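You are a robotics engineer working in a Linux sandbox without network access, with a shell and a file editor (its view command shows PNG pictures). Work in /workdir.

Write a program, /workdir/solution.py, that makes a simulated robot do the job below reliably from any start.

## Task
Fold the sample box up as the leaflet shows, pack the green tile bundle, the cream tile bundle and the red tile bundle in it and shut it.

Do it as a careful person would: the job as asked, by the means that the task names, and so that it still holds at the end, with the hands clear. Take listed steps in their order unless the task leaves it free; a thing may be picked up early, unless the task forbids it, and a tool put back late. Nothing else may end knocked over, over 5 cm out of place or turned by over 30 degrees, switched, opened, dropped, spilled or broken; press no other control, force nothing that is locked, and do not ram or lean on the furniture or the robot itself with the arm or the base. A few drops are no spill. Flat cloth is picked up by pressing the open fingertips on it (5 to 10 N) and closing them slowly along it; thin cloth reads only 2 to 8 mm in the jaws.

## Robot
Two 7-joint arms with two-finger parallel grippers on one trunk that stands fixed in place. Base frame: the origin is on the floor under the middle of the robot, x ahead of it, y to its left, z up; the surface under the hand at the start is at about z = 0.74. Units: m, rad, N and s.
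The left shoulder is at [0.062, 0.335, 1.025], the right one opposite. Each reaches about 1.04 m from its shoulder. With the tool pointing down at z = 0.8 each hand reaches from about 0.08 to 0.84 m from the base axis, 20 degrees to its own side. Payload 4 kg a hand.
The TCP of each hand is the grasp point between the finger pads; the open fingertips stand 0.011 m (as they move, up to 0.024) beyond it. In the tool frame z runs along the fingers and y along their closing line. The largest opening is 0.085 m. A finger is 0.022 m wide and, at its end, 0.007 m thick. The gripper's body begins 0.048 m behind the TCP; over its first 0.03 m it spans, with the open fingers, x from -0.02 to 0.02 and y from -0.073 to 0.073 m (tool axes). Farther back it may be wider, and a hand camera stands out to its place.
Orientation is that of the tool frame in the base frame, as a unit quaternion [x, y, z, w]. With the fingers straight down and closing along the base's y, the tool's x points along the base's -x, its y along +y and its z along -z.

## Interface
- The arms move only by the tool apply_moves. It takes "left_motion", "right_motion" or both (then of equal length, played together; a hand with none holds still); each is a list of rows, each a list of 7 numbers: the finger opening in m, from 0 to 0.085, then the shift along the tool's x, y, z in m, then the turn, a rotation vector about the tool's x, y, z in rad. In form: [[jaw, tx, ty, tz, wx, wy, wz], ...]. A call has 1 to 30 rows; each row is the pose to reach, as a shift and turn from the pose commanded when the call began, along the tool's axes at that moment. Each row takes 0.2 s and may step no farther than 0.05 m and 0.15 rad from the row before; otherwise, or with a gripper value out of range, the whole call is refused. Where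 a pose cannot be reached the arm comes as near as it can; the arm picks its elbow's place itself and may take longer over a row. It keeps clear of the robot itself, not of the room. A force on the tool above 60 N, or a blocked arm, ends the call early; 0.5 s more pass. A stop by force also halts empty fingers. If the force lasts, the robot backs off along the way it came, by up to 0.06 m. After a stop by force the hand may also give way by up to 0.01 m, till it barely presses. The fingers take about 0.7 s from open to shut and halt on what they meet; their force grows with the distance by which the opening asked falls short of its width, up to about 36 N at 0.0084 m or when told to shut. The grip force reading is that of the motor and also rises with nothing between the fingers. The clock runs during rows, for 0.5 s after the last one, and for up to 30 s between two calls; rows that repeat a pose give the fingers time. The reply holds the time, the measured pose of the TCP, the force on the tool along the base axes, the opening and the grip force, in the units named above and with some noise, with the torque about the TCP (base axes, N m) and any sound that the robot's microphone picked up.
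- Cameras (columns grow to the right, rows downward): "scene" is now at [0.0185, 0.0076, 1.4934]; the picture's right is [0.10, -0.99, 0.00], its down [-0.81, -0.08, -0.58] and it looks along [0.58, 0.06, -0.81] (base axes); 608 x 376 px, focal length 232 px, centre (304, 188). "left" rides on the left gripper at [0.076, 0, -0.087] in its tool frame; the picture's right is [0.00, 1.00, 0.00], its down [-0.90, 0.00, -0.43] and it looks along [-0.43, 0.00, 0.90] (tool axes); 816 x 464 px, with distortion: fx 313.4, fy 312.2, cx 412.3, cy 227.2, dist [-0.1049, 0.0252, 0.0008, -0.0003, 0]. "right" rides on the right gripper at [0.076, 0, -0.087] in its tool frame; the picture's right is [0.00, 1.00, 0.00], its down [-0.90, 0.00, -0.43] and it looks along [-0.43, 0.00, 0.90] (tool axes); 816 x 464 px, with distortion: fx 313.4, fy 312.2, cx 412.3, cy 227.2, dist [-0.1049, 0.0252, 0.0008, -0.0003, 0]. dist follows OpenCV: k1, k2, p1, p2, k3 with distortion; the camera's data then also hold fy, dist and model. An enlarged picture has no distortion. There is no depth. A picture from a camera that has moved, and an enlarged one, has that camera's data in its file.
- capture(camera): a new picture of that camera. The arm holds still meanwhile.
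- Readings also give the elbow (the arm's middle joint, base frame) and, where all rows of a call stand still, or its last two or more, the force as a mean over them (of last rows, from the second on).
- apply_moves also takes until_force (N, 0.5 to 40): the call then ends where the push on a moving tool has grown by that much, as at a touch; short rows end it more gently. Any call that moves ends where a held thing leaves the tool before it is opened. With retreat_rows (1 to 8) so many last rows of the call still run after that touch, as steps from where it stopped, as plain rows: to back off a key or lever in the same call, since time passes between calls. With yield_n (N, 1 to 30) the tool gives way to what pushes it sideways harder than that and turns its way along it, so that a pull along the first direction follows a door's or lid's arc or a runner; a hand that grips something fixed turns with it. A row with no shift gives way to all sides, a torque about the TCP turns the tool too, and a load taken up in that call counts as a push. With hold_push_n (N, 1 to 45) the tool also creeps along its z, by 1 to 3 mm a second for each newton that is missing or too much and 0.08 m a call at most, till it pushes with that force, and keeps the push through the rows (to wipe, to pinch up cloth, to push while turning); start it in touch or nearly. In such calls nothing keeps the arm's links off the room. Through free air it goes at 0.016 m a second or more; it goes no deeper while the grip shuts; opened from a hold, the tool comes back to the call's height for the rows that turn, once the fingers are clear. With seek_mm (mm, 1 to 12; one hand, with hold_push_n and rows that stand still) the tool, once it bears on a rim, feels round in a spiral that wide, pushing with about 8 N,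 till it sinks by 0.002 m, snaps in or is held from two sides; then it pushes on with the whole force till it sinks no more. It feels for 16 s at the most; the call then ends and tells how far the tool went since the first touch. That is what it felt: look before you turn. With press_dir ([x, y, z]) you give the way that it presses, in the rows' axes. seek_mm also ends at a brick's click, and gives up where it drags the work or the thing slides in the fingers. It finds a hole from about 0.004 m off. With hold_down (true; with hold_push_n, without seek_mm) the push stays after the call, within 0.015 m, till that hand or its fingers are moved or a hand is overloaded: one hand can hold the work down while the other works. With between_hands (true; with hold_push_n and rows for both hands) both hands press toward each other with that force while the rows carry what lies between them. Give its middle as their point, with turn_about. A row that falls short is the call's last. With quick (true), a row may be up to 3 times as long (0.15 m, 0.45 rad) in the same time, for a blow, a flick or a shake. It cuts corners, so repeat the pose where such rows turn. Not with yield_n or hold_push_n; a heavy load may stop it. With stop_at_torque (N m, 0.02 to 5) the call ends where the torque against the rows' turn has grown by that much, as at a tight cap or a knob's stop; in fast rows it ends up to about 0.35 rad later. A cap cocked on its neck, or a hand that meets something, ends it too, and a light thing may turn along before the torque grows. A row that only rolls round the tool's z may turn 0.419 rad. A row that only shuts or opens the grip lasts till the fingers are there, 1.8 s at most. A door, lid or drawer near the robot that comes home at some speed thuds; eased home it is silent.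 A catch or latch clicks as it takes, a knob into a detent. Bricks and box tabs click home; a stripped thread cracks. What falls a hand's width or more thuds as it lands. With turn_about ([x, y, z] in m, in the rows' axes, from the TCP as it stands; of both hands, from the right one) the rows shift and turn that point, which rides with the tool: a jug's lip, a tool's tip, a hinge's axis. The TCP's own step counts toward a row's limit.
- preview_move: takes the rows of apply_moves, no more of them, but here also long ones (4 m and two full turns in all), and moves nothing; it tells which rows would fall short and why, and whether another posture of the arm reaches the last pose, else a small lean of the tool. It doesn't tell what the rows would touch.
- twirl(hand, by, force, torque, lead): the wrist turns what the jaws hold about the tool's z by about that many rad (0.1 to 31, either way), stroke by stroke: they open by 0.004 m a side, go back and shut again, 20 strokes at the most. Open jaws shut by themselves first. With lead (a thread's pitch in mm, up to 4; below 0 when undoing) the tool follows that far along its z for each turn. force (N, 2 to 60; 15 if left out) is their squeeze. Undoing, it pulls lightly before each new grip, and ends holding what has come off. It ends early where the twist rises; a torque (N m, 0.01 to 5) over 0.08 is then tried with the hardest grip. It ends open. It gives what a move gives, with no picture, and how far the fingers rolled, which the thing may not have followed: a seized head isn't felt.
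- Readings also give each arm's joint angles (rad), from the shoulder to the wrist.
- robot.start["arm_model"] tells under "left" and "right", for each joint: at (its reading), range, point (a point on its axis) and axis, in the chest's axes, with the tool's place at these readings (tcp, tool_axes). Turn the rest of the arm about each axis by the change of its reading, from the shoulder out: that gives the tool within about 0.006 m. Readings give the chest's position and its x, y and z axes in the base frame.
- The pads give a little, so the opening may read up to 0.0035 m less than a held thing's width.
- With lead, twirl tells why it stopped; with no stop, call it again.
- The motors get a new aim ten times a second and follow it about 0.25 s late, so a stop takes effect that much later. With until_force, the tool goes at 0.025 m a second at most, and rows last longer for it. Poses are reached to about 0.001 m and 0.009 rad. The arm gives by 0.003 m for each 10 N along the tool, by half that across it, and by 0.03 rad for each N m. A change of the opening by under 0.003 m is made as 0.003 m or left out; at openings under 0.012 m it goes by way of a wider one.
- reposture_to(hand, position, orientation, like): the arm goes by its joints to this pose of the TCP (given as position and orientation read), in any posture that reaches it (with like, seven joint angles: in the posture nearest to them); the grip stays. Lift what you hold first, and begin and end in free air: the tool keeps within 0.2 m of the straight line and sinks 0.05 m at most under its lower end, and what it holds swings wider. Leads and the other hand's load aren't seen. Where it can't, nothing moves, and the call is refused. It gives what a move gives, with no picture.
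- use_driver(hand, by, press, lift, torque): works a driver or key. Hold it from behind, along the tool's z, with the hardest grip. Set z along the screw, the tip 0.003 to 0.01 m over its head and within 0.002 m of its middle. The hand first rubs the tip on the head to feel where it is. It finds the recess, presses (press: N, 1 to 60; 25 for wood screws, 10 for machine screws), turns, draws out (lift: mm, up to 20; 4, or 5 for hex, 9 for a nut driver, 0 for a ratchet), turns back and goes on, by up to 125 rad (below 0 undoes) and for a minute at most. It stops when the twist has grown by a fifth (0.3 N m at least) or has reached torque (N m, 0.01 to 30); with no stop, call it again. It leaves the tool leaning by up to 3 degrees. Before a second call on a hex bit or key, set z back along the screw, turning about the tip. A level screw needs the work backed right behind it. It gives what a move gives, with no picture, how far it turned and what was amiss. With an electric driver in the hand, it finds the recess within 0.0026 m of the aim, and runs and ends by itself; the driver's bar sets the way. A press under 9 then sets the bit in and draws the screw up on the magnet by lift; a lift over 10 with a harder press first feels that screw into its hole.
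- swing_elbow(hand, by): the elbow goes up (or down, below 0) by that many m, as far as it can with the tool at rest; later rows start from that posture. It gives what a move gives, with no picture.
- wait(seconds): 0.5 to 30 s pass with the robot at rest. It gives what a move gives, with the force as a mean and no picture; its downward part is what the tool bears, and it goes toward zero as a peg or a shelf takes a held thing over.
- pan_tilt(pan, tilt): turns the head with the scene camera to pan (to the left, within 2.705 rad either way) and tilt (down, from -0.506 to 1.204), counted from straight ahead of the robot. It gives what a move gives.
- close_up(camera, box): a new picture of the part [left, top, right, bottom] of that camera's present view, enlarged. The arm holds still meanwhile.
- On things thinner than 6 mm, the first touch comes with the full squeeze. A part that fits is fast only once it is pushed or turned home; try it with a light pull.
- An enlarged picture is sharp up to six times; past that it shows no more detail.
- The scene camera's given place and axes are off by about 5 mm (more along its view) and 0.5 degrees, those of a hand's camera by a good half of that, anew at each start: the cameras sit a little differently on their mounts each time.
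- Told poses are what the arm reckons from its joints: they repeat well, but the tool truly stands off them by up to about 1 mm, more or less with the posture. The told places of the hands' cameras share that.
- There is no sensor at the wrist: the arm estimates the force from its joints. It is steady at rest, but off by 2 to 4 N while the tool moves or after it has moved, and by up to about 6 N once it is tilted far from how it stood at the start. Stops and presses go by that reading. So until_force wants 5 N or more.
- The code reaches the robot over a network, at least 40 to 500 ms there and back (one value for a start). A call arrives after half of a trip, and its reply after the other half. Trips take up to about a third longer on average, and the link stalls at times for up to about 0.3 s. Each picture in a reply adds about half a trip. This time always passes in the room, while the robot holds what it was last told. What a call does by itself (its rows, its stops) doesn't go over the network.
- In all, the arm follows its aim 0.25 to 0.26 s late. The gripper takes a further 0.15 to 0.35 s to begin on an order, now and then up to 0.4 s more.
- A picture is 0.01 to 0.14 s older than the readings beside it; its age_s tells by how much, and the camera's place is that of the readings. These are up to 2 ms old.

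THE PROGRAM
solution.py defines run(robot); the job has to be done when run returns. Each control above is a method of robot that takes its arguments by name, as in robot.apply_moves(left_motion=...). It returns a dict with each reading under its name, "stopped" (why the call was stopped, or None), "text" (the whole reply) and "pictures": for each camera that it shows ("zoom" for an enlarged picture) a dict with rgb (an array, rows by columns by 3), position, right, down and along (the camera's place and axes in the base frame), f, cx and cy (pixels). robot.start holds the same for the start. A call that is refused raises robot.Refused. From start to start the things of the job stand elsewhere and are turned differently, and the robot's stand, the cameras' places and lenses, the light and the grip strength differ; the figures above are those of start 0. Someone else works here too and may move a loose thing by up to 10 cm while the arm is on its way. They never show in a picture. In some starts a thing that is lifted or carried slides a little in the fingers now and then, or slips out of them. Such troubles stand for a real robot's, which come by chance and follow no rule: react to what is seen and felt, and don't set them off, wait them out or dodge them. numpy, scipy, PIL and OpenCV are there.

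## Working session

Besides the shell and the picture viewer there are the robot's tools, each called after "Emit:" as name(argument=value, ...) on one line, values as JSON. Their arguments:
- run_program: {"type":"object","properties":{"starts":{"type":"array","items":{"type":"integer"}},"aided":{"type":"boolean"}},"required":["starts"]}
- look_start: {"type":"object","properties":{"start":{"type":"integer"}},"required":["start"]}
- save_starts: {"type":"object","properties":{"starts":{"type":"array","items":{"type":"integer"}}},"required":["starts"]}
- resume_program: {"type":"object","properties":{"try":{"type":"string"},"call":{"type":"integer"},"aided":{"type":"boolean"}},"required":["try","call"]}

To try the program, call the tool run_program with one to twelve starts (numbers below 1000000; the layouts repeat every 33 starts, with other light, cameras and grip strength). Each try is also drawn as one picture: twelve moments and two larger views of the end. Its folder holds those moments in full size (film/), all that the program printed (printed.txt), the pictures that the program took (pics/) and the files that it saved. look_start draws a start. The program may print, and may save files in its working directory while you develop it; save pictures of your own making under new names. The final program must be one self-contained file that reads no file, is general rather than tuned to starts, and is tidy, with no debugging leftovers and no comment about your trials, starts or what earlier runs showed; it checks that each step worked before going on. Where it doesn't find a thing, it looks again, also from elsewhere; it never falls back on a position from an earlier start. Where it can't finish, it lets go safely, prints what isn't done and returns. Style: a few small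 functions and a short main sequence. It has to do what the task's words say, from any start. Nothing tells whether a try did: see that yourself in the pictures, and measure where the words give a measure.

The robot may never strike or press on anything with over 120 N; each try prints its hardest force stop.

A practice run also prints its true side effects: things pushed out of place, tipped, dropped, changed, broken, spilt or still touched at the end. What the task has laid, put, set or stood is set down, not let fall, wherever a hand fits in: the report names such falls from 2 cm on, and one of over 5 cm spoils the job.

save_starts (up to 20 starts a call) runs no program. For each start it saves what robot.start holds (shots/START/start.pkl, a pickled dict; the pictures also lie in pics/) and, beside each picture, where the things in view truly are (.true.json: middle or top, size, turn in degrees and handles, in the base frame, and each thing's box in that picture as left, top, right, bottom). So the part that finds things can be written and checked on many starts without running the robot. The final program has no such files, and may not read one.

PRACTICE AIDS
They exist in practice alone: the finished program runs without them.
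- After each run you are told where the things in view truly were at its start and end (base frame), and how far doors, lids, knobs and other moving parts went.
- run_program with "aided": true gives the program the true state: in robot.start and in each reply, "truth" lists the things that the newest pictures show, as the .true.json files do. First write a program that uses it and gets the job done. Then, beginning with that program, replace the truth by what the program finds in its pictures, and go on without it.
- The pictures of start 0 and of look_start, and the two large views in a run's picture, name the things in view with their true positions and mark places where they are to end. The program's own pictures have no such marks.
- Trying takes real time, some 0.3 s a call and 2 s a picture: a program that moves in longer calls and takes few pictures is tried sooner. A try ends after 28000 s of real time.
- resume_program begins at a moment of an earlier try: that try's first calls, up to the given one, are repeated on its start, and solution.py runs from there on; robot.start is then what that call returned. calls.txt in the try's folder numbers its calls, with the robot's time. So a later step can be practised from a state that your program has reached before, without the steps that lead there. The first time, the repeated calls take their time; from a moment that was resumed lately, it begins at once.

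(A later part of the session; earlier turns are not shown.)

View /workdir/dev/ends_068.png

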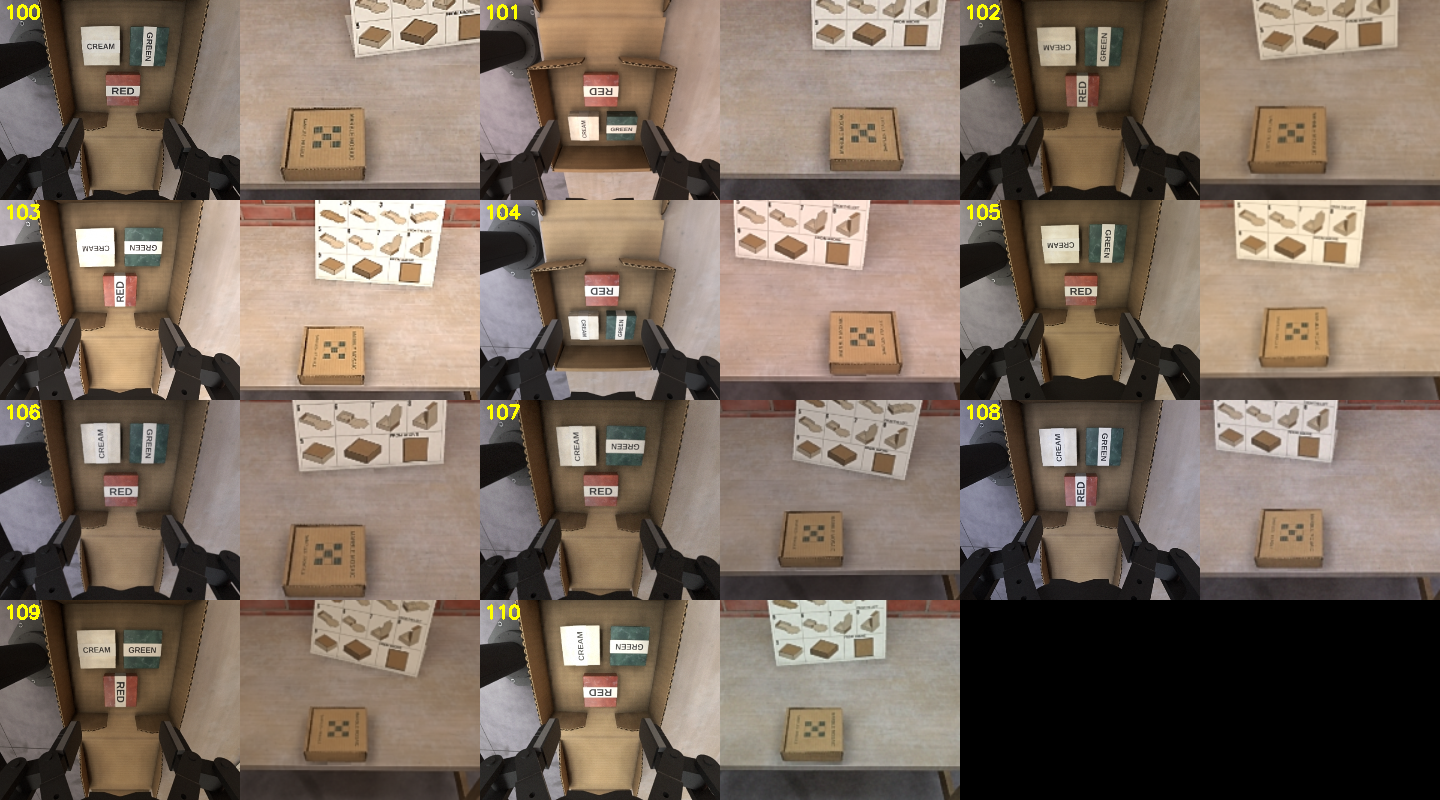

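Emit:
run_program(starts=[111,112,113,114,115,116,117,118,119,120,121])

```text
start 111: the program ran to its end; ended at 673 s after 270 calls; force stops 0; side effects: none; picture: runs/069_start111/film.png
truly, at the start (base frame, m): sample box middle [0.619, 0.043, 0.741], turned 166.0 degrees; green tile bundle middle [0.478, 0.22, 0.749], turned 88.0 degrees; sample box inside top [0.619, 0.041, 0.743], turned 166.0 degrees; cream tile bundle middle [0.836, 0.133, 0.749], turned 24.0 degrees; red tile bundle middle [0.546, -0.407, 0.749], turned -147.0 degrees; sample box right lid wing middle [0.472, -0.151, 0.741], turned to 0.0 degrees (shut 90.0, open 0.0); sample box lid middle [0.567, -0.17, 0.741], turned to 0.0 degrees (shut 90.0, open 0.0); sample box lid flap middle [0.543, -0.27, 0.741], turned to 0.0 degrees (shut 90.0, open 0.0); sample box back wall middle [0.593, -0.066, 0.741], turned to -0.0 degrees (shut 90.0, open 0.0); sample box right back ear middle [0.489, -0.041, 0.741], turned to 0.0 degrees (shut 90.0, open 0.0); sample box right front ear middle [0.542, 0.177, 0.741], turned to -0.0 degrees (shut 90.0, open 0.0); sample box left lid wing middle [0.661, -0.196, 0.741], turned to 0.0 degrees (shut 90.0, open 0.0); sample box left back ear middle [0.697, -0.091, 0.741], turned to 0.0 degrees (shut 90.0, open 0.0); sample box inner wall middle [0.659, 0.208, 0.741], turned to -0.0 degrees (shut 90.0, open 0.0); sample box wall top middle [0.652, 0.18, 0.741], turned to -0.0 degrees (shut 90.0, open 0.0); sample box right side middle [0.515, 0.068, 0.741], turned to -0.0 degrees (shut 90.0, open 0.0)
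truly, at the end (base frame, m): sample box middle [0.525, 0.071, 0.741], turned -180.0 degrees; green tile bundle middle [0.558, 0.093, 0.752], turned 90.0 degrees; sample box inside top [0.525, 0.07, 0.743], turned -180.0 degrees; cream tile bundle middle [0.498, 0.092, 0.752], turned 0.0 degrees
truly, parts that move: sample box right lid wing turns from 90 (shut) to 0 (open) degrees: 0 at the start, 0 to 161 on the way, 94.7 at the end; sample box lid turns from 90 (shut) to 0 (open) degrees: 0 at the start, -2 to 93.9 on the way, 93.9 at the end; sample box lid flap turns from 90 (shut) to 0 (open) degrees: 0 at the start, 0 to 102.4 on the way, 85.8 at the end; sample box back wall turns from 90 (shut) to 0 (open) degrees: -0 at the start, -1.7 to 90.5 on the way, 87.6 at the end; sample box right back ear turns from 90 (shut) to 0 (open) degrees: 0 at the start, -27.9 to 143.2 on the way, 89.4 at the end; sample box right front ear turns from 90 (shut) to 0 (open) degrees: -0 at the start, -27.9 to 142.2 on the way, 89.6 at the end; sample box left lid wing turns from 90 (shut) to 0 (open) degrees: 0 at the start, 0 to 157.8 on the way, 94.1 at the end; sample box left back ear turns from 90 (shut) to 0 (open) degrees: 0 at the start, -27.9 to 147.3 on the way, 89.5 at the end
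The box is folded, packed and shut.

start 112: the program ran to its end; ended at 763 s after 283 calls; force stops 0; side effects: none; picture: runs/069_start112/film.png
truly, at the start (base frame, m): sample box middle [0.645, 0.161, 0.741], turned 144.0 degrees; green tile bundle middle [0.623, 0.442, 0.749], turned 153.0 degrees; sample box inside top [0.644, 0.16, 0.743], turned 144.0 degrees; cream tile bundle middle [0.772, 0.403, 0.749], turned 24.0 degrees; red tile bundle middle [0.54, -0.28, 0.749], turned 57.0 degrees; sample box lid flap middle [0.454, -0.098, 0.741], turned to 0.0 degrees (shut 90.0, open 0.0); sample box lid middle [0.515, -0.015, 0.741], turned to 0.0 degrees (shut 90.0, open 0.0); sample box right lid wing middle [0.435, 0.039, 0.741], turned to 0.0 degrees (shut 90.0, open 0.0); sample box left lid wing middle [0.591, -0.075, 0.741], turned to 0.0 degrees (shut 90.0, open 0.0); sample box right side middle [0.559, 0.225, 0.741], turned to -0.0 degrees (shut 90.0, open 0.0); sample box right front ear middle [0.625, 0.315, 0.741], turned to -0.0 degrees (shut 90.0, open 0.0); sample box right back ear middle [0.492, 0.135, 0.741], turned to 0.0 degrees (shut 90.0, open 0.0); sample box back wall middle [0.578, 0.071, 0.741], turned to -0.0 degrees (shut 90.0, open 0.0); sample box left back ear middle [0.665, 0.008, 0.741], turned to 0.0 degrees (shut 90.0, open 0.0); sample box front wall middle [0.711, 0.252, 0.741], turned to -0.0 degrees (shut 90.0, open 0.0); sample box wall top middle [0.729, 0.275, 0.741], turned to -0.0 degrees (shut 90.0, open 0.0)
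truly, at the end (base frame, m): sample box middle [0.517, 0.071, 0.741], turned -180.0 degrees; green tile bundle middle [0.551, 0.093, 0.752], turned -180.0 degrees; sample box inside top [0.517, 0.069, 0.743], turned -180.0 degrees; cream tile bundle middle [0.49, 0.092, 0.752], turned 0.0 degrees
truly, parts that move: sample box lid flap turns from 90 (shut) to 0 (open) degrees: 0 at the start, -0.2 to 101.7 on the way, 86.3 at the end; sample box lid turns from 90 (shut) to 0 (open) degrees: 0 at the start, -2.7 to 93.5 on the way, 93.5 at the end; sample box right lid wing turns from 90 (shut) to 0 (open) degrees: 0 at the start, -0.1 to 160 on the way, 95.1 at the end; sample box left lid wing turns from 90 (shut) to 0 (open) degrees: 0 at the start, -0.1 to 157.6 on the way, 94.2 at the end; sample box right side turns from 90 (shut) to 0 (open) degrees: -0 at the start, -0.1 to 146.7 on the way, 90.4 at the end; sample box right front ear turns from 90 (shut) to 0 (open) degrees: -0 at the start, -27.9 to 147.8 on the way, 89.6 at the end; sample box right back ear turns from 90 (shut) to 0 (open) degrees: 0 at the start, -27.9 to 149.2 on the way, 89.5 at the end; sample box back wall turns from 90 (shut) to 0 (open) degrees: -0 at the start, -1.7 to 90.5 on the way, 88.1 at the end
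The box is folded, packed and shut.

start 113: the program ran to its end; ended at 650 s after 262 calls; force stops 0; side effects: none; picture: runs/069_start113/film.png
truly, at the start (base frame, m): sample box middle [0.573, -0.029, 0.741], turned -28.0 degrees; green tile bundle middle [0.454, 0.295, 0.749], turned 160.0 degrees; sample box inside top [0.574, -0.028, 0.743], turned -28.0 degrees; cream tile bundle middle [0.651, 0.347, 0.749], turned -151.0 degrees; red tile bundle middle [0.467, -0.336, 0.749], turned 108.0 degrees; sample box left lid wing middle [0.591, 0.213, 0.741], turned to 0.0 degrees (shut 90.0, open 0.0); sample box front wall middle [0.52, -0.128, 0.741], turned to -0.0 degrees (shut 90.0, open 0.0); sample box wall top middle [0.507, -0.154, 0.741], turned to -0.0 degrees (shut 90.0, open 0.0); sample box inner wall middle [0.494, -0.179, 0.741], turned to -0.0 degrees (shut 90.0, open 0.0); sample box left back ear middle [0.531, 0.12, 0.741], turned to 0.0 degrees (shut 90.0, open 0.0); sample box right front ear middle [0.615, -0.179, 0.741], turned to -0.0 degrees (shut 90.0, open 0.0); sample box left front ear middle [0.426, -0.079, 0.741], turned to -0.0 degrees (shut 90.0, open 0.0); sample box lid middle [0.675, 0.165, 0.741], turned to 0.0 degrees (shut 90.0, open 0.0); sample box right side middle [0.668, -0.079, 0.741], turned to -0.0 degrees (shut 90.0, open 0.0); sample box left side middle [0.478, 0.021, 0.741], turned to -0.0 degrees (shut 90.0, open 0.0); sample box back wall middle [0.625, 0.07, 0.741], turned to -0.0 degrees (shut 90.0, open 0.0)
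truly, at the end (base frame, m): sample box middle [0.472, -0.071, 0.741], turned 0.0 degrees; green tile bundle middle [0.5, -0.093, 0.752], turned 180.0 degrees; sample box inside top [0.472, -0.069, 0.743], turned 0.0 degrees; cream tile bundle middle [0.442, -0.093, 0.752], turned -180.0 degrees; red tile bundle middle [0.472, -0.031, 0.752], turned -180.0 degrees
truly, parts that move: sample box left lid wing turns from 90 (shut) to 0 (open) degrees: 0 at the start, 0 to 159.6 on the way, 95 at the end; sample box front wall turns from 90 (shut) to 0 (open) degrees: -0 at the start, -0 to 90.5 on the way, 89.4 at the end; sample box wall top turns from 90 (shut) to 0 (open) degrees: -0 at the start, -0 to 98.4 on the way, 89.8 at the end; sample box inner wall turns from 90 (shut) to 0 (open) degrees: -0 at the start, -0 to 107.9 on the way, 89.4 at the end; sample box left back ear turns from 90 (shut) to 0 (open) degrees: 0 at the start, -42.7 to 147.7 on the way, 89.5 at the end; sample box right front ear turns from 90 (shut) to 0 (open) degrees: -0 at the start, -27.9 to 144.6 on the way, 89.6 at the end; sample box left front ear turns from 90 (shut) to 0 (open) degrees: -0 at the start, -42.7 to 146.8 on the way, 89.6 at the end; sample box lid turns from 90 (shut) to 0 (open) degrees: 0 at the start, -4.1 to 94.5 on the way, 94.5 at the end
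The box is folded, packed and shut.

start 114: the program ran to its end; ended at 799 s after 308 calls; force stops 0; side effects: none; picture: runs/069_start114/film.png
truly, at the start (base frame, m): sample box middle [0.543, -0.088, 0.741], turned 150.0 degrees; green tile bundle middle [0.507, 0.207, 0.749], turned -96.0 degrees; sample box inside top [0.542, -0.09, 0.743], turned 150.0 degrees; cream tile bundle middle [0.588, 0.288, 0.749], turned -66.0 degrees; red tile bundle middle [0.598, -0.533, 0.749], turned 40.0 degrees; sample box left back ear middle [0.58, -0.239, 0.741], turned to 0.0 degrees (shut 90.0, open 0.0); sample box left lid wing middle [0.515, -0.329, 0.741], turned to 0.0 degrees (shut 90.0, open 0.0); sample box back wall middle [0.487, -0.185, 0.741], turned to -0.0 degrees (shut 90.0, open 0.0); sample box lid middle [0.433, -0.278, 0.741], turned to 0.0 degrees (shut 90.0, open 0.0); sample box left side middle [0.636, -0.142, 0.741], turned to -0.0 degrees (shut 90.0, open 0.0); sample box lid flap middle [0.382, -0.367, 0.741], turned to 0.0 degrees (shut 90.0, open 0.0); sample box right front ear middle [0.507, 0.063, 0.741], turned to -0.0 degrees (shut 90.0, open 0.0); sample box right lid wing middle [0.348, -0.233, 0.741], turned to 0.0 degrees (shut 90.0, open 0.0); sample box right back ear middle [0.394, -0.132, 0.741], turned to 0.0 degrees (shut 90.0, open 0.0); sample box inner wall middle [0.628, 0.059, 0.741], turned to -0.0 degrees (shut 90.0, open 0.0); sample box wall top middle [0.614, 0.034, 0.741], turned to -0.0 degrees (shut 90.0, open 0.0)
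truly, at the end (base frame, m): sample box middle [0.419, 0.07, 0.741], turned -180.0 degrees; green tile bundle middle [0.448, 0.092, 0.752], turned -90.0 degrees; sample box inside top [0.419, 0.069, 0.743], turned -180.0 degrees; cream tile bundle middle [0.388, 0.092, 0.752], turned -89.0 degrees
truly, parts that move: sample box left back ear turns from 90 (shut) to 0 (open) degrees: 0 at the start, -36.3 to 146.9 on the way, 89.5 at the end; sample box left lid wing turns from 90 (shut) to 0 (open) degrees: 0 at the start, 0 to 156.2 on the way, 93.3 at the end; sample box back wall turns from 90 (shut) to 0 (open) degrees: -0 at the start, -1.8 to 90.5 on the way, 87.6 at the end; sample box lid turns from 90 (shut) to 0 (open) degrees: 0 at the start, -2.3 to 93.5 on the way, 93.5 at the end; sample box left side turns from 90 (shut) to 0 (open) degrees: -0 at the start, -0 to 149.1 on the way, 90.3 at the end; sample box lid flap turns from 90 (shut) to 0 (open) degrees: 0 at the start, 0 to 101.7 on the way, 86.2 at the end; sample box right front ear turns from 90 (shut) to 0 (open) degrees: -0 at the start, -33.3 to 146.8 on the way, 89.6 at the end; sample box right lid wing turns from 90 (shut) to 0 (open) degrees: 0 at the start, -0.1 to 159.8 on the way, 95.5 at the end
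The box is folded, packed and shut.

start 115: the program ran to its end; ended at 716 s after 285 calls; force stops 0; side effects: none; picture: runs/069_start115/film.png
truly, at the start (base frame, m): sample box middle [0.541, -0.052, 0.741], turned 148.0 degrees; green tile bundle middle [0.442, 0.212, 0.749], turned 180.0 degrees; sample box inside top [0.54, -0.053, 0.743], turned 148.0 degrees; cream tile bundle middle [0.772, 0.146, 0.749], turned -135.0 degrees; red tile bundle middle [0.592, -0.457, 0.749], turned 126.0 degrees; sample box right front ear middle [0.509, 0.1, 0.741], turned to -0.0 degrees (shut 90.0, open 0.0); sample box left lid wing middle [0.505, -0.292, 0.741], turned to 0.0 degrees (shut 90.0, open 0.0); sample box lid middle [0.425, -0.238, 0.741], turned to -0.0 degrees (shut 90.0, open 0.0); sample box left back ear middle [0.572, -0.203, 0.741], turned to 0.0 degrees (shut 90.0, open 0.0); sample box back wall middle [0.481, -0.147, 0.741], turned to -0.0 degrees (shut 90.0, open 0.0); sample box inner wall middle [0.63, 0.092, 0.741], turned to -0.0 degrees (shut 90.0, open 0.0); sample box lid flap middle [0.371, -0.325, 0.741], turned to 0.0 degrees (shut 90.0, open 0.0); sample box wall top middle [0.615, 0.068, 0.741], turned to -0.0 degrees (shut 90.0, open 0.0); sample box right lid wing middle [0.341, -0.189, 0.741], turned to 0.0 degrees (shut 90.0, open 0.0); sample box front wall middle [0.6, 0.044, 0.741], turned to -0.0 degrees (shut 90.0, open 0.0); sample box right back ear middle [0.391, -0.09, 0.741], turned to 0.0 degrees (shut 90.0, open 0.0)
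truly, at the end (base frame, m): sample box middle [0.476, 0.071, 0.741], turned 180.0 degrees; green tile bundle middle [0.505, 0.092, 0.752], turned 180.0 degrees; sample box inside top [0.476, 0.069, 0.743], turned 180.0 degrees; cream tile bundle middle [0.445, 0.092, 0.752], turned -90.0 degrees
truly, parts that move: sample box right front ear turns from 90 (shut) to 0 (open) degrees: -0 at the start, -28.9 to 147.4 on the way, 89.6 at the end; sample box left lid wing turns from 90 (shut) to 0 (open) degrees: 0 at the start, -0.1 to 157.1 on the way, 93.3 at the end; sample box lid turns from 90 (shut) to 0 (open) degrees: -0 at the start, -1.8 to 93.4 on the way, 93.4 at the end; sample box left back ear turns from 90 (shut) to 0 (open) degrees: 0 at the start, -27.4 to 143.8 on the way, 89.5 at the end; sample box back wall turns from 90 (shut) to 0 (open) degrees: -0 at the start, -1.7 to 90.5 on the way, 88.1 at the end; sample box inner wall turns from 90 (shut) to 0 (open) degrees: -0 at the start, -0 to 107.9 on the way, 91.8 at the end; sample box lid flap turns from 90 (shut) to 0 (open) degrees: 0 at the start, 0 to 100 on the way, 86.4 at the end; sample box wall top turns from 90 (shut) to 0 (open) degrees: -0 at the start, -0.1 to 98.3 on the way, 87.3 at the end
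The box is folded, packed and shut.

start 116: the program ran to its end; ended at 655 s after 270 calls; force stops 0; side effects: none; picture: runs/069_start116/film.png
truly, at the start (base frame, m): sample box middle [0.54, 0.127, 0.741], turned -173.0 degrees; green tile bundle middle [0.548, 0.365, 0.749], turned -149.0 degrees; sample box inside top [0.54, 0.125, 0.743], turned -173.0 degrees; cream tile bundle middle [0.645, 0.355, 0.749], turned 58.0 degrees; red tile bundle middle [0.424, -0.441, 0.749], turned -126.0 degrees; sample box right lid wing middle [0.472, -0.106, 0.741], turned to 0.0 degrees (shut 90.0, open 0.0); sample box right back ear middle [0.448, 0.003, 0.741], turned to 0.0 degrees (shut 90.0, open 0.0); sample box lid middle [0.567, -0.091, 0.741], turned to 0.0 degrees (shut 90.0, open 0.0); sample box back wall middle [0.554, 0.015, 0.741], turned to -0.0 degrees (shut 90.0, open 0.0); sample box inner wall middle [0.518, 0.295, 0.741], turned to -0.0 degrees (shut 90.0, open 0.0); sample box lid flap middle [0.58, -0.192, 0.741], turned to 0.0 degrees (shut 90.0, open 0.0); sample box right side middle [0.433, 0.113, 0.741], turned to -0.0 degrees (shut 90.0, open 0.0); sample box wall top middle [0.522, 0.267, 0.741], turned to -0.0 degrees (shut 90.0, open 0.0); sample box front wall middle [0.526, 0.238, 0.741], turned to -0.0 degrees (shut 90.0, open 0.0); sample box left lid wing middle [0.664, -0.082, 0.741], turned to 0.0 degrees (shut 90.0, open 0.0); sample box left back ear middle [0.66, 0.029, 0.741], turned to 0.0 degrees (shut 90.0, open 0.0)
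truly, at the end (base frame, m): sample box middle [0.423, 0.071, 0.741], turned -180.0 degrees; green tile bundle middle [0.452, 0.093, 0.752], turned -179.0 degrees; sample box inside top [0.423, 0.069, 0.743], turned -180.0 degrees; cream tile bundle middle [0.391, 0.093, 0.752], turned 90.0 degrees
truly, parts that move: sample box right lid wing turns from 90 (shut) to 0 (open) degrees: 0 at the start, 0 to 159 on the way, 94.7 at the end; sample box right back ear turns from 90 (shut) to 0 (open) degrees: 0 at the start, -36 to 148.8 on the way, 89.5 at the end; sample box lid turns from 90 (shut) to 0 (open) degrees: 0 at the start, -3 to 94.5 on the way, 94.5 at the end; sample box back wall turns from 90 (shut) to 0 (open) degrees: -0 at the start, -1.7 to 90.5 on the way, 87.7 at the end; sample box inner wall turns from 90 (shut) to 0 (open) degrees: -0 at the start, -0 to 108.1 on the way, 87.3 at the end; sample box lid flap turns from 90 (shut) to 0 (open) degrees: 0 at the start, 0 to 102.2 on the way, 85.2 at the end; sample box right side turns from 90 (shut) to 0 (open) degrees: -0 at the start, -0.1 to 148.7 on the way, 89.6 at the end; sample box wall top turns from 90 (shut) to 0 (open) degrees: -0 at the start, -0 to 98.2 on the way, 91.9 at the end
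The box is folded, packed and shut.

start 117: the program ran to its end; ended at 720 s after 260 calls; force stops 0; side effects: none; picture: runs/069_start117/film.png
truly, at the start (base frame, m): sample box middle [0.645, 0.087, 0.741], turned -179.0 degrees; green tile bundle middle [0.828, 0.253, 0.749], turned -120.0 degrees; sample box inside top [0.645, 0.085, 0.743], turned -179.0 degrees; cream tile bundle middle [0.798, 0.365, 0.749], turned -137.0 degrees; red tile bundle middle [0.693, -0.38, 0.749], turned -117.0 degrees; sample box right lid wing middle [0.551, -0.137, 0.741], turned to 0.0 degrees (shut 90.0, open 0.0); sample box lid middle [0.648, -0.133, 0.741], turned to 0.0 degrees (shut 90.0, open 0.0); sample box lid flap middle [0.649, -0.235, 0.741], turned to 0.0 degrees (shut 90.0, open 0.0); sample box right back ear middle [0.539, -0.026, 0.741], turned to 0.0 degrees (shut 90.0, open 0.0); sample box right front ear middle [0.537, 0.198, 0.741], turned to -0.0 degrees (shut 90.0, open 0.0); sample box back wall middle [0.646, -0.026, 0.741], turned to -0.0 degrees (shut 90.0, open 0.0); sample box inner wall middle [0.643, 0.256, 0.741], turned to -0.0 degrees (shut 90.0, open 0.0); sample box left lid wing middle [0.745, -0.135, 0.741], turned to 0.0 degrees (shut 90.0, open 0.0); sample box wall top middle [0.644, 0.228, 0.741], turned to -0.0 degrees (shut 90.0, open 0.0); sample box front wall middle [0.644, 0.199, 0.741], turned to -0.0 degrees (shut 90.0, open 0.0); sample box right side middle [0.538, 0.085, 0.741], turned to -0.0 degrees (shut 90.0, open 0.0)
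truly, at the end (base frame, m): sample box middle [0.523, 0.072, 0.741], turned 180.0 degrees; green tile bundle middle [0.556, 0.093, 0.752], turned -90.0 degrees; sample box inside top [0.523, 0.07, 0.743], turned 180.0 degrees; cream tile bundle middle [0.496, 0.093, 0.752], turned 180.0 degrees
truly, parts that move: sample box right lid wing turns from 90 (shut) to 0 (open) degrees: 0 at the start, -0.2 to 159.1 on the way, 94.2 at the end; sample box lid turns from 90 (shut) to 0 (open) degrees: 0 at the start, -1.9 to 91.6 on the way, 91.6 at the end; sample box lid flap turns from 90 (shut) to 0 (open) degrees: 0 at the start, 0 to 102 on the way, 87.9 at the end; sample box right back ear turns from 90 (shut) to 0 (open) degrees: 0 at the start, -27.9 to 144.8 on the way, 89.4 at the end; sample box right front ear turns from 90 (shut) to 0 (open) degrees: -0 at the start, -27.9 to 146.5 on the way, 89.6 at the end; sample box back wall turns from 90 (shut) to 0 (open) degrees: -0 at the start, -1.7 to 90.5 on the way, 87.5 at the end; sample box inner wall turns from 90 (shut) to 0 (open) degrees: -0 at the start, -0 to 108.1 on the way, 92 at the end; sample box left lid wing turns from 90 (shut) to 0 (open) degrees: 0 at the start, 0 to 154.8 on the way, 92.4 at the end
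The box is folded, packed and shut.

start 118: the program ran to its end; ended at 742 s after 277 calls; force stops 0; side effects: none; picture: runs/069_start118/film.png
truly, at the start (base frame, m): sample box middle [0.52, -0.004, 0.741], turned 169.0 degrees; green tile bundle middle [0.467, 0.259, 0.749], turned -129.0 degrees; sample box inside top [0.52, -0.005, 0.743], turned 169.0 degrees; cream tile bundle middle [0.558, 0.342, 0.749], turned 95.0 degrees; red tile bundle middle [0.404, -0.498, 0.749], turned 159.0 degrees; sample box lid middle [0.477, -0.219, 0.741], turned to 0.0 degrees (shut 90.0, open 0.0); sample box left lid wing middle [0.571, -0.241, 0.741], turned to 0.0 degrees (shut 90.0, open 0.0); sample box lid flap middle [0.456, -0.319, 0.741], turned to 0.0 degrees (shut 90.0, open 0.0); sample box back wall middle [0.498, -0.114, 0.741], turned to -0.0 degrees (shut 90.0, open 0.0); sample box right lid wing middle [0.381, -0.203, 0.741], turned to 0.0 degrees (shut 90.0, open 0.0); sample box inner wall middle [0.554, 0.163, 0.741], turned to -0.0 degrees (shut 90.0, open 0.0); sample box left back ear middle [0.603, -0.135, 0.741], turned to 0.0 degrees (shut 90.0, open 0.0); sample box wall top middle [0.548, 0.135, 0.741], turned to -0.0 degrees (shut 90.0, open 0.0); sample box front wall middle [0.543, 0.106, 0.741], turned to -0.0 degrees (shut 90.0, open 0.0); sample box right front ear middle [0.438, 0.128, 0.741], turned to -0.0 degrees (shut 90.0, open 0.0); sample box right back ear middle [0.393, -0.092, 0.741], turned to 0.0 degrees (shut 90.0, open 0.0)
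truly, at the end (base frame, m): sample box middle [0.426, 0.071, 0.741], turned -180.0 degrees; green tile bundle middle [0.455, 0.094, 0.752], turned -90.0 degrees; sample box inside top [0.426, 0.07, 0.743], turned -180.0 degrees; cream tile bundle middle [0.395, 0.092, 0.752], turned 91.0 degrees
truly, parts that move: sample box lid turns from 90 (shut) to 0 (open) degrees: 0 at the start, -2 to 93.8 on the way, 93.8 at the end; sample box left lid wing turns from 90 (shut) to 0 (open) degrees: 0 at the start, 0 to 158.1 on the way, 94.3 at the end; sample box lid flap turns from 90 (shut) to 0 (open) degrees: 0 at the start, 0 to 103.6 on the way, 85.9 at the end; sample box back wall turns from 90 (shut) to 0 (open) degrees: -0 at the start, -0 to 90.5 on the way, 87.6 at the end; sample box right lid wing turns from 90 (shut) to 0 (open) degrees: 0 at the start, -0.1 to 160.8 on the way, 95.8 at the end; sample box inner wall turns from 90 (shut) to 0 (open) degrees: -0 at the start, -0 to 107.8 on the way, 89.8 at the end; sample box left back ear turns from 90 (shut) to 0 (open) degrees: 0 at the start, -27.9 to 145.6 on the way, 89.5 at the end; sample box wall top turns from 90 (shut) to 0 (open) degrees: -0 at the start, -0.2 to 98.4 on the way, 89.4 at the end
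The box is folded, packed and shut.

start 119: the program ran to its end; ended at 736 s after 281 calls; force stops 0; side effects: none; picture: runs/069_start119/film.png
truly, at the start (base frame, m): sample box middle [0.596, -0.074, 0.741], turned 146.0 degrees; green tile bundle middle [0.669, 0.221, 0.749], turned 24.0 degrees; sample box inside top [0.595, -0.076, 0.743], turned 146.0 degrees; cream tile bundle middle [0.52, 0.178, 0.749], turned 11.0 degrees; red tile bundle middle [0.662, -0.466, 0.749], turned -61.0 degrees; sample box right front ear middle [0.569, 0.079, 0.741], turned to -0.0 degrees (shut 90.0, open 0.0); sample box right side middle [0.507, -0.015, 0.741], turned to 0.0 degrees (shut 90.0, open 0.0); sample box lid middle [0.474, -0.257, 0.741], turned to -0.0 degrees (shut 90.0, open 0.0); sample box lid flap middle [0.418, -0.342, 0.741], turned to 0.0 degrees (shut 90.0, open 0.0); sample box left lid wing middle [0.553, -0.313, 0.741], turned to 0.0 degrees (shut 90.0, open 0.0); sample box right lid wing middle [0.392, -0.206, 0.741], turned to 0.0 degrees (shut 90.0, open 0.0); sample box right back ear middle [0.445, -0.108, 0.741], turned to 0.0 degrees (shut 90.0, open 0.0); sample box back wall middle [0.534, -0.168, 0.741], turned to -0.0 degrees (shut 90.0, open 0.0); sample box front wall middle [0.658, 0.019, 0.741], turned to -0.0 degrees (shut 90.0, open 0.0); sample box wall top middle [0.674, 0.043, 0.741], turned to -0.0 degrees (shut 90.0, open 0.0); sample box left back ear middle [0.623, -0.227, 0.741], turned to 0.0 degrees (shut 90.0, open 0.0)
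truly, at the end (base frame, m): sample box middle [0.524, 0.07, 0.741], turned 179.0 degrees; green tile bundle middle [0.549, 0.091, 0.752], turned 0.0 degrees; sample box inside top [0.524, 0.069, 0.743], turned 179.0 degrees; cream tile bundle middle [0.49, 0.091, 0.752], turned 0.0 degrees
truly, parts that move: sample box right front ear turns from 90 (shut) to 0 (open) degrees: -0 at the start, -27.9 to 148 on the way, 89.6 at the end; sample box right side turns from 90 (shut) to 0 (open) degrees: 0 at the start, 0 to 146.8 on the way, 89.6 at the end; sample box lid turns from 90 (shut) to 0 (open) degrees: -0 at the start, -1.8 to 92.7 on the way, 92.7 at the end; sample box lid flap turns from 90 (shut) to 0 (open) degrees: 0 at the start, -0.1 to 100.1 on the way, 87.1 at the end; sample box left lid wing turns from 90 (shut) to 0 (open) degrees: 0 at the start, -0.6 to 158.3 on the way, 93.9 at the end; sample box right lid wing turns from 90 (shut) to 0 (open) degrees: 0 at the start, 0 to 159.9 on the way, 94.7 at the end; sample box right back ear turns from 90 (shut) to 0 (open) degrees: 0 at the start, -27.9 to 147.6 on the way, 89.5 at the end; sample box back wall turns from 90 (shut) to 0 (open) degrees: -0 at the start, -1.7 to 90.5 on the way, 88.1 at the end
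The box is folded, packed and shut.

start 120: the program ran to its end; ended at 709 s after 267 calls; force stops 0; side effects: none; picture: runs/069_start120/film.png
truly, at the start (base frame, m): sample box middle [0.599, -0.024, 0.741], turned 12.0 degrees; green tile bundle middle [0.838, 0.146, 0.749], turned -32.0 degrees; sample box inside top [0.599, -0.022, 0.743], turned 12.0 degrees; cream tile bundle middle [0.682, 0.302, 0.749], turned 116.0 degrees; red tile bundle middle [0.767, -0.494, 0.749], turned 28.0 degrees; sample box left front ear middle [0.517, -0.155, 0.741], turned to -0.0 degrees (shut 90.0, open 0.0); sample box left side middle [0.494, -0.045, 0.741], turned to -0.0 degrees (shut 90.0, open 0.0); sample box wall top middle [0.628, -0.162, 0.741], turned to -0.0 degrees (shut 90.0, open 0.0); sample box front wall middle [0.622, -0.134, 0.741], turned to -0.0 degrees (shut 90.0, open 0.0); sample box inner wall middle [0.634, -0.19, 0.741], turned to -0.0 degrees (shut 90.0, open 0.0); sample box left back ear middle [0.472, 0.064, 0.741], turned to 0.0 degrees (shut 90.0, open 0.0)
truly, at the end (base frame, m): sample box middle [0.521, -0.071, 0.741], turned 0.0 degrees; green tile bundle middle [0.547, -0.094, 0.752], turned 0.0 degrees; sample box inside top [0.521, -0.069, 0.743], turned 0.0 degrees; cream tile bundle middle [0.486, -0.093, 0.752], turned 90.0 degrees
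truly, parts that move: sample box left front ear turns from 90 (shut) to 0 (open) degrees: -0 at the start, -43.7 to 147 on the way, 89.6 at the end; sample box left side turns from 90 (shut) to 0 (open) degrees: -0 at the start, -0.4 to 150.5 on the way, 89.7 at the end; sample box wall top turns from 90 (shut) to 0 (open) degrees: -0 at the start, -0 to 98.3 on the way, 87.7 at the end; sample box front wall turns from 90 (shut) to 0 (open) degrees: -0 at the start, -0 to 90.6 on the way, 89.4 at the end; sample box inner wall turns from 90 (shut) to 0 (open) degrees: -0 at the start, -0 to 107.9 on the way, 91.5 at the end; sample box left back ear turns from 90 (shut) to 0 (open) degrees: 0 at the start, -43.7 to 146.1 on the way, 89.5 at the end; sample box lid flap turns from 90 (shut) to 0 (open) degrees: 0 at the start, 0 to 100.2 on the way, 85.3 at the end; sample box right lid wing turns from 90 (shut) to 0 (open) degrees: 0 at the start, -0.3 to 159.1 on the way, 94.6 at the end
The box is folded, packed and shut.

start 121: the program ran to its end; ended at 652 s after 258 calls; force stops 0; side effects: none; picture: runs/069_start121/film.png
truly, at the start (base frame, m): sample box middle [0.59, 0.041, 0.741], turned -152.0 degrees; green tile bundle middle [0.761, 0.208, 0.749], turned -146.0 degrees; sample box inside top [0.59, 0.039, 0.743], turned -152.0 degrees; cream tile bundle middle [0.522, 0.309, 0.749], turned 156.0 degrees; red tile bundle middle [0.614, -0.444, 0.749], turned 120.0 degrees; sample box inner wall middle [0.509, 0.19, 0.741], turned to -0.0 degrees (shut 90.0, open 0.0); sample box left front ear middle [0.63, 0.191, 0.741], turned to -0.0 degrees (shut 90.0, open 0.0); sample box wall top middle [0.523, 0.165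, 0.741], turned to -0.0 degrees (shut 90.0, open 0.0); sample box front wall middle [0.536, 0.14, 0.741], turned to -0.0 degrees (shut 90.0, open 0.0); sample box right lid wing middle [0.61, -0.201, 0.741], turned to 0.0 degrees (shut 90.0, open 0.0); sample box right back ear middle [0.549, -0.108, 0.741], turned to 0.0 degrees (shut 90.0, open 0.0); sample box right front ear middle [0.442, 0.089, 0.741], turned to -0.0 degrees (shut 90.0, open 0.0); sample box left side middle [0.684, 0.092, 0.741], turned to -0.0 degrees (shut 90.0, open 0.0); sample box right side middle [0.495, -0.01, 0.741], turned to -0.0 degrees (shut 90.0, open 0.0); sample box lid middle [0.694, -0.152, 0.741], turned to 0.0 degrees (shut 90.0, open 0.0); sample box back wall middle [0.643, -0.058, 0.741], turned to -0.0 degrees (shut 90.0, open 0.0)
truly, at the end (base frame, m): sample box middle [0.469, 0.07, 0.741], turned 180.0 degrees; green tile bundle middle [0.498, 0.091, 0.752], turned -180.0 degrees; sample box inside top [0.469, 0.069, 0.743], turned 180.0 degrees; cream tile bundle middle [0.438, 0.092, 0.752], turned 180.0 degrees
truly, parts that move: sample box inner wall turns from 90 (shut) to 0 (open) degrees: -0 at the start, -0 to 108.4 on the way, 88.4 at the end; sample box left front ear turns from 90 (shut) to 0 (open) degrees: -0 at the start, -27.9 to 144 on the way, 89.6 at the end; sample box wall top turns from 90 (shut) to 0 (open) degrees: -0 at the start, -0 to 98.1 on the way, 90.8 at the end; sample box front wall turns from 90 (shut) to 0 (open) degrees: -0 at the start, -0 to 90.6 on the way, 89.4 at the end; sample box right lid wing turns from 90 (shut) to 0 (open) degrees: 0 at the start, 0 to 162 on the way, 94.7 at the end; sample box right back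 ear turns from 90 (shut) to 0 (open) degrees: 0 at the start, -31.6 to 145.6 on the way, 89.5 at the end; sample box right front ear turns from 90 (shut) to 0 (open) degrees: -0 at the start, -31.6 to 147.6 on the way, 89.6 at the end; sample box left side turns from 90 (shut) to 0 (open) degrees: -0 at the start, -0 to 146.8 on the way, 89.5 at the end
The box is folded, packed and shut.
```

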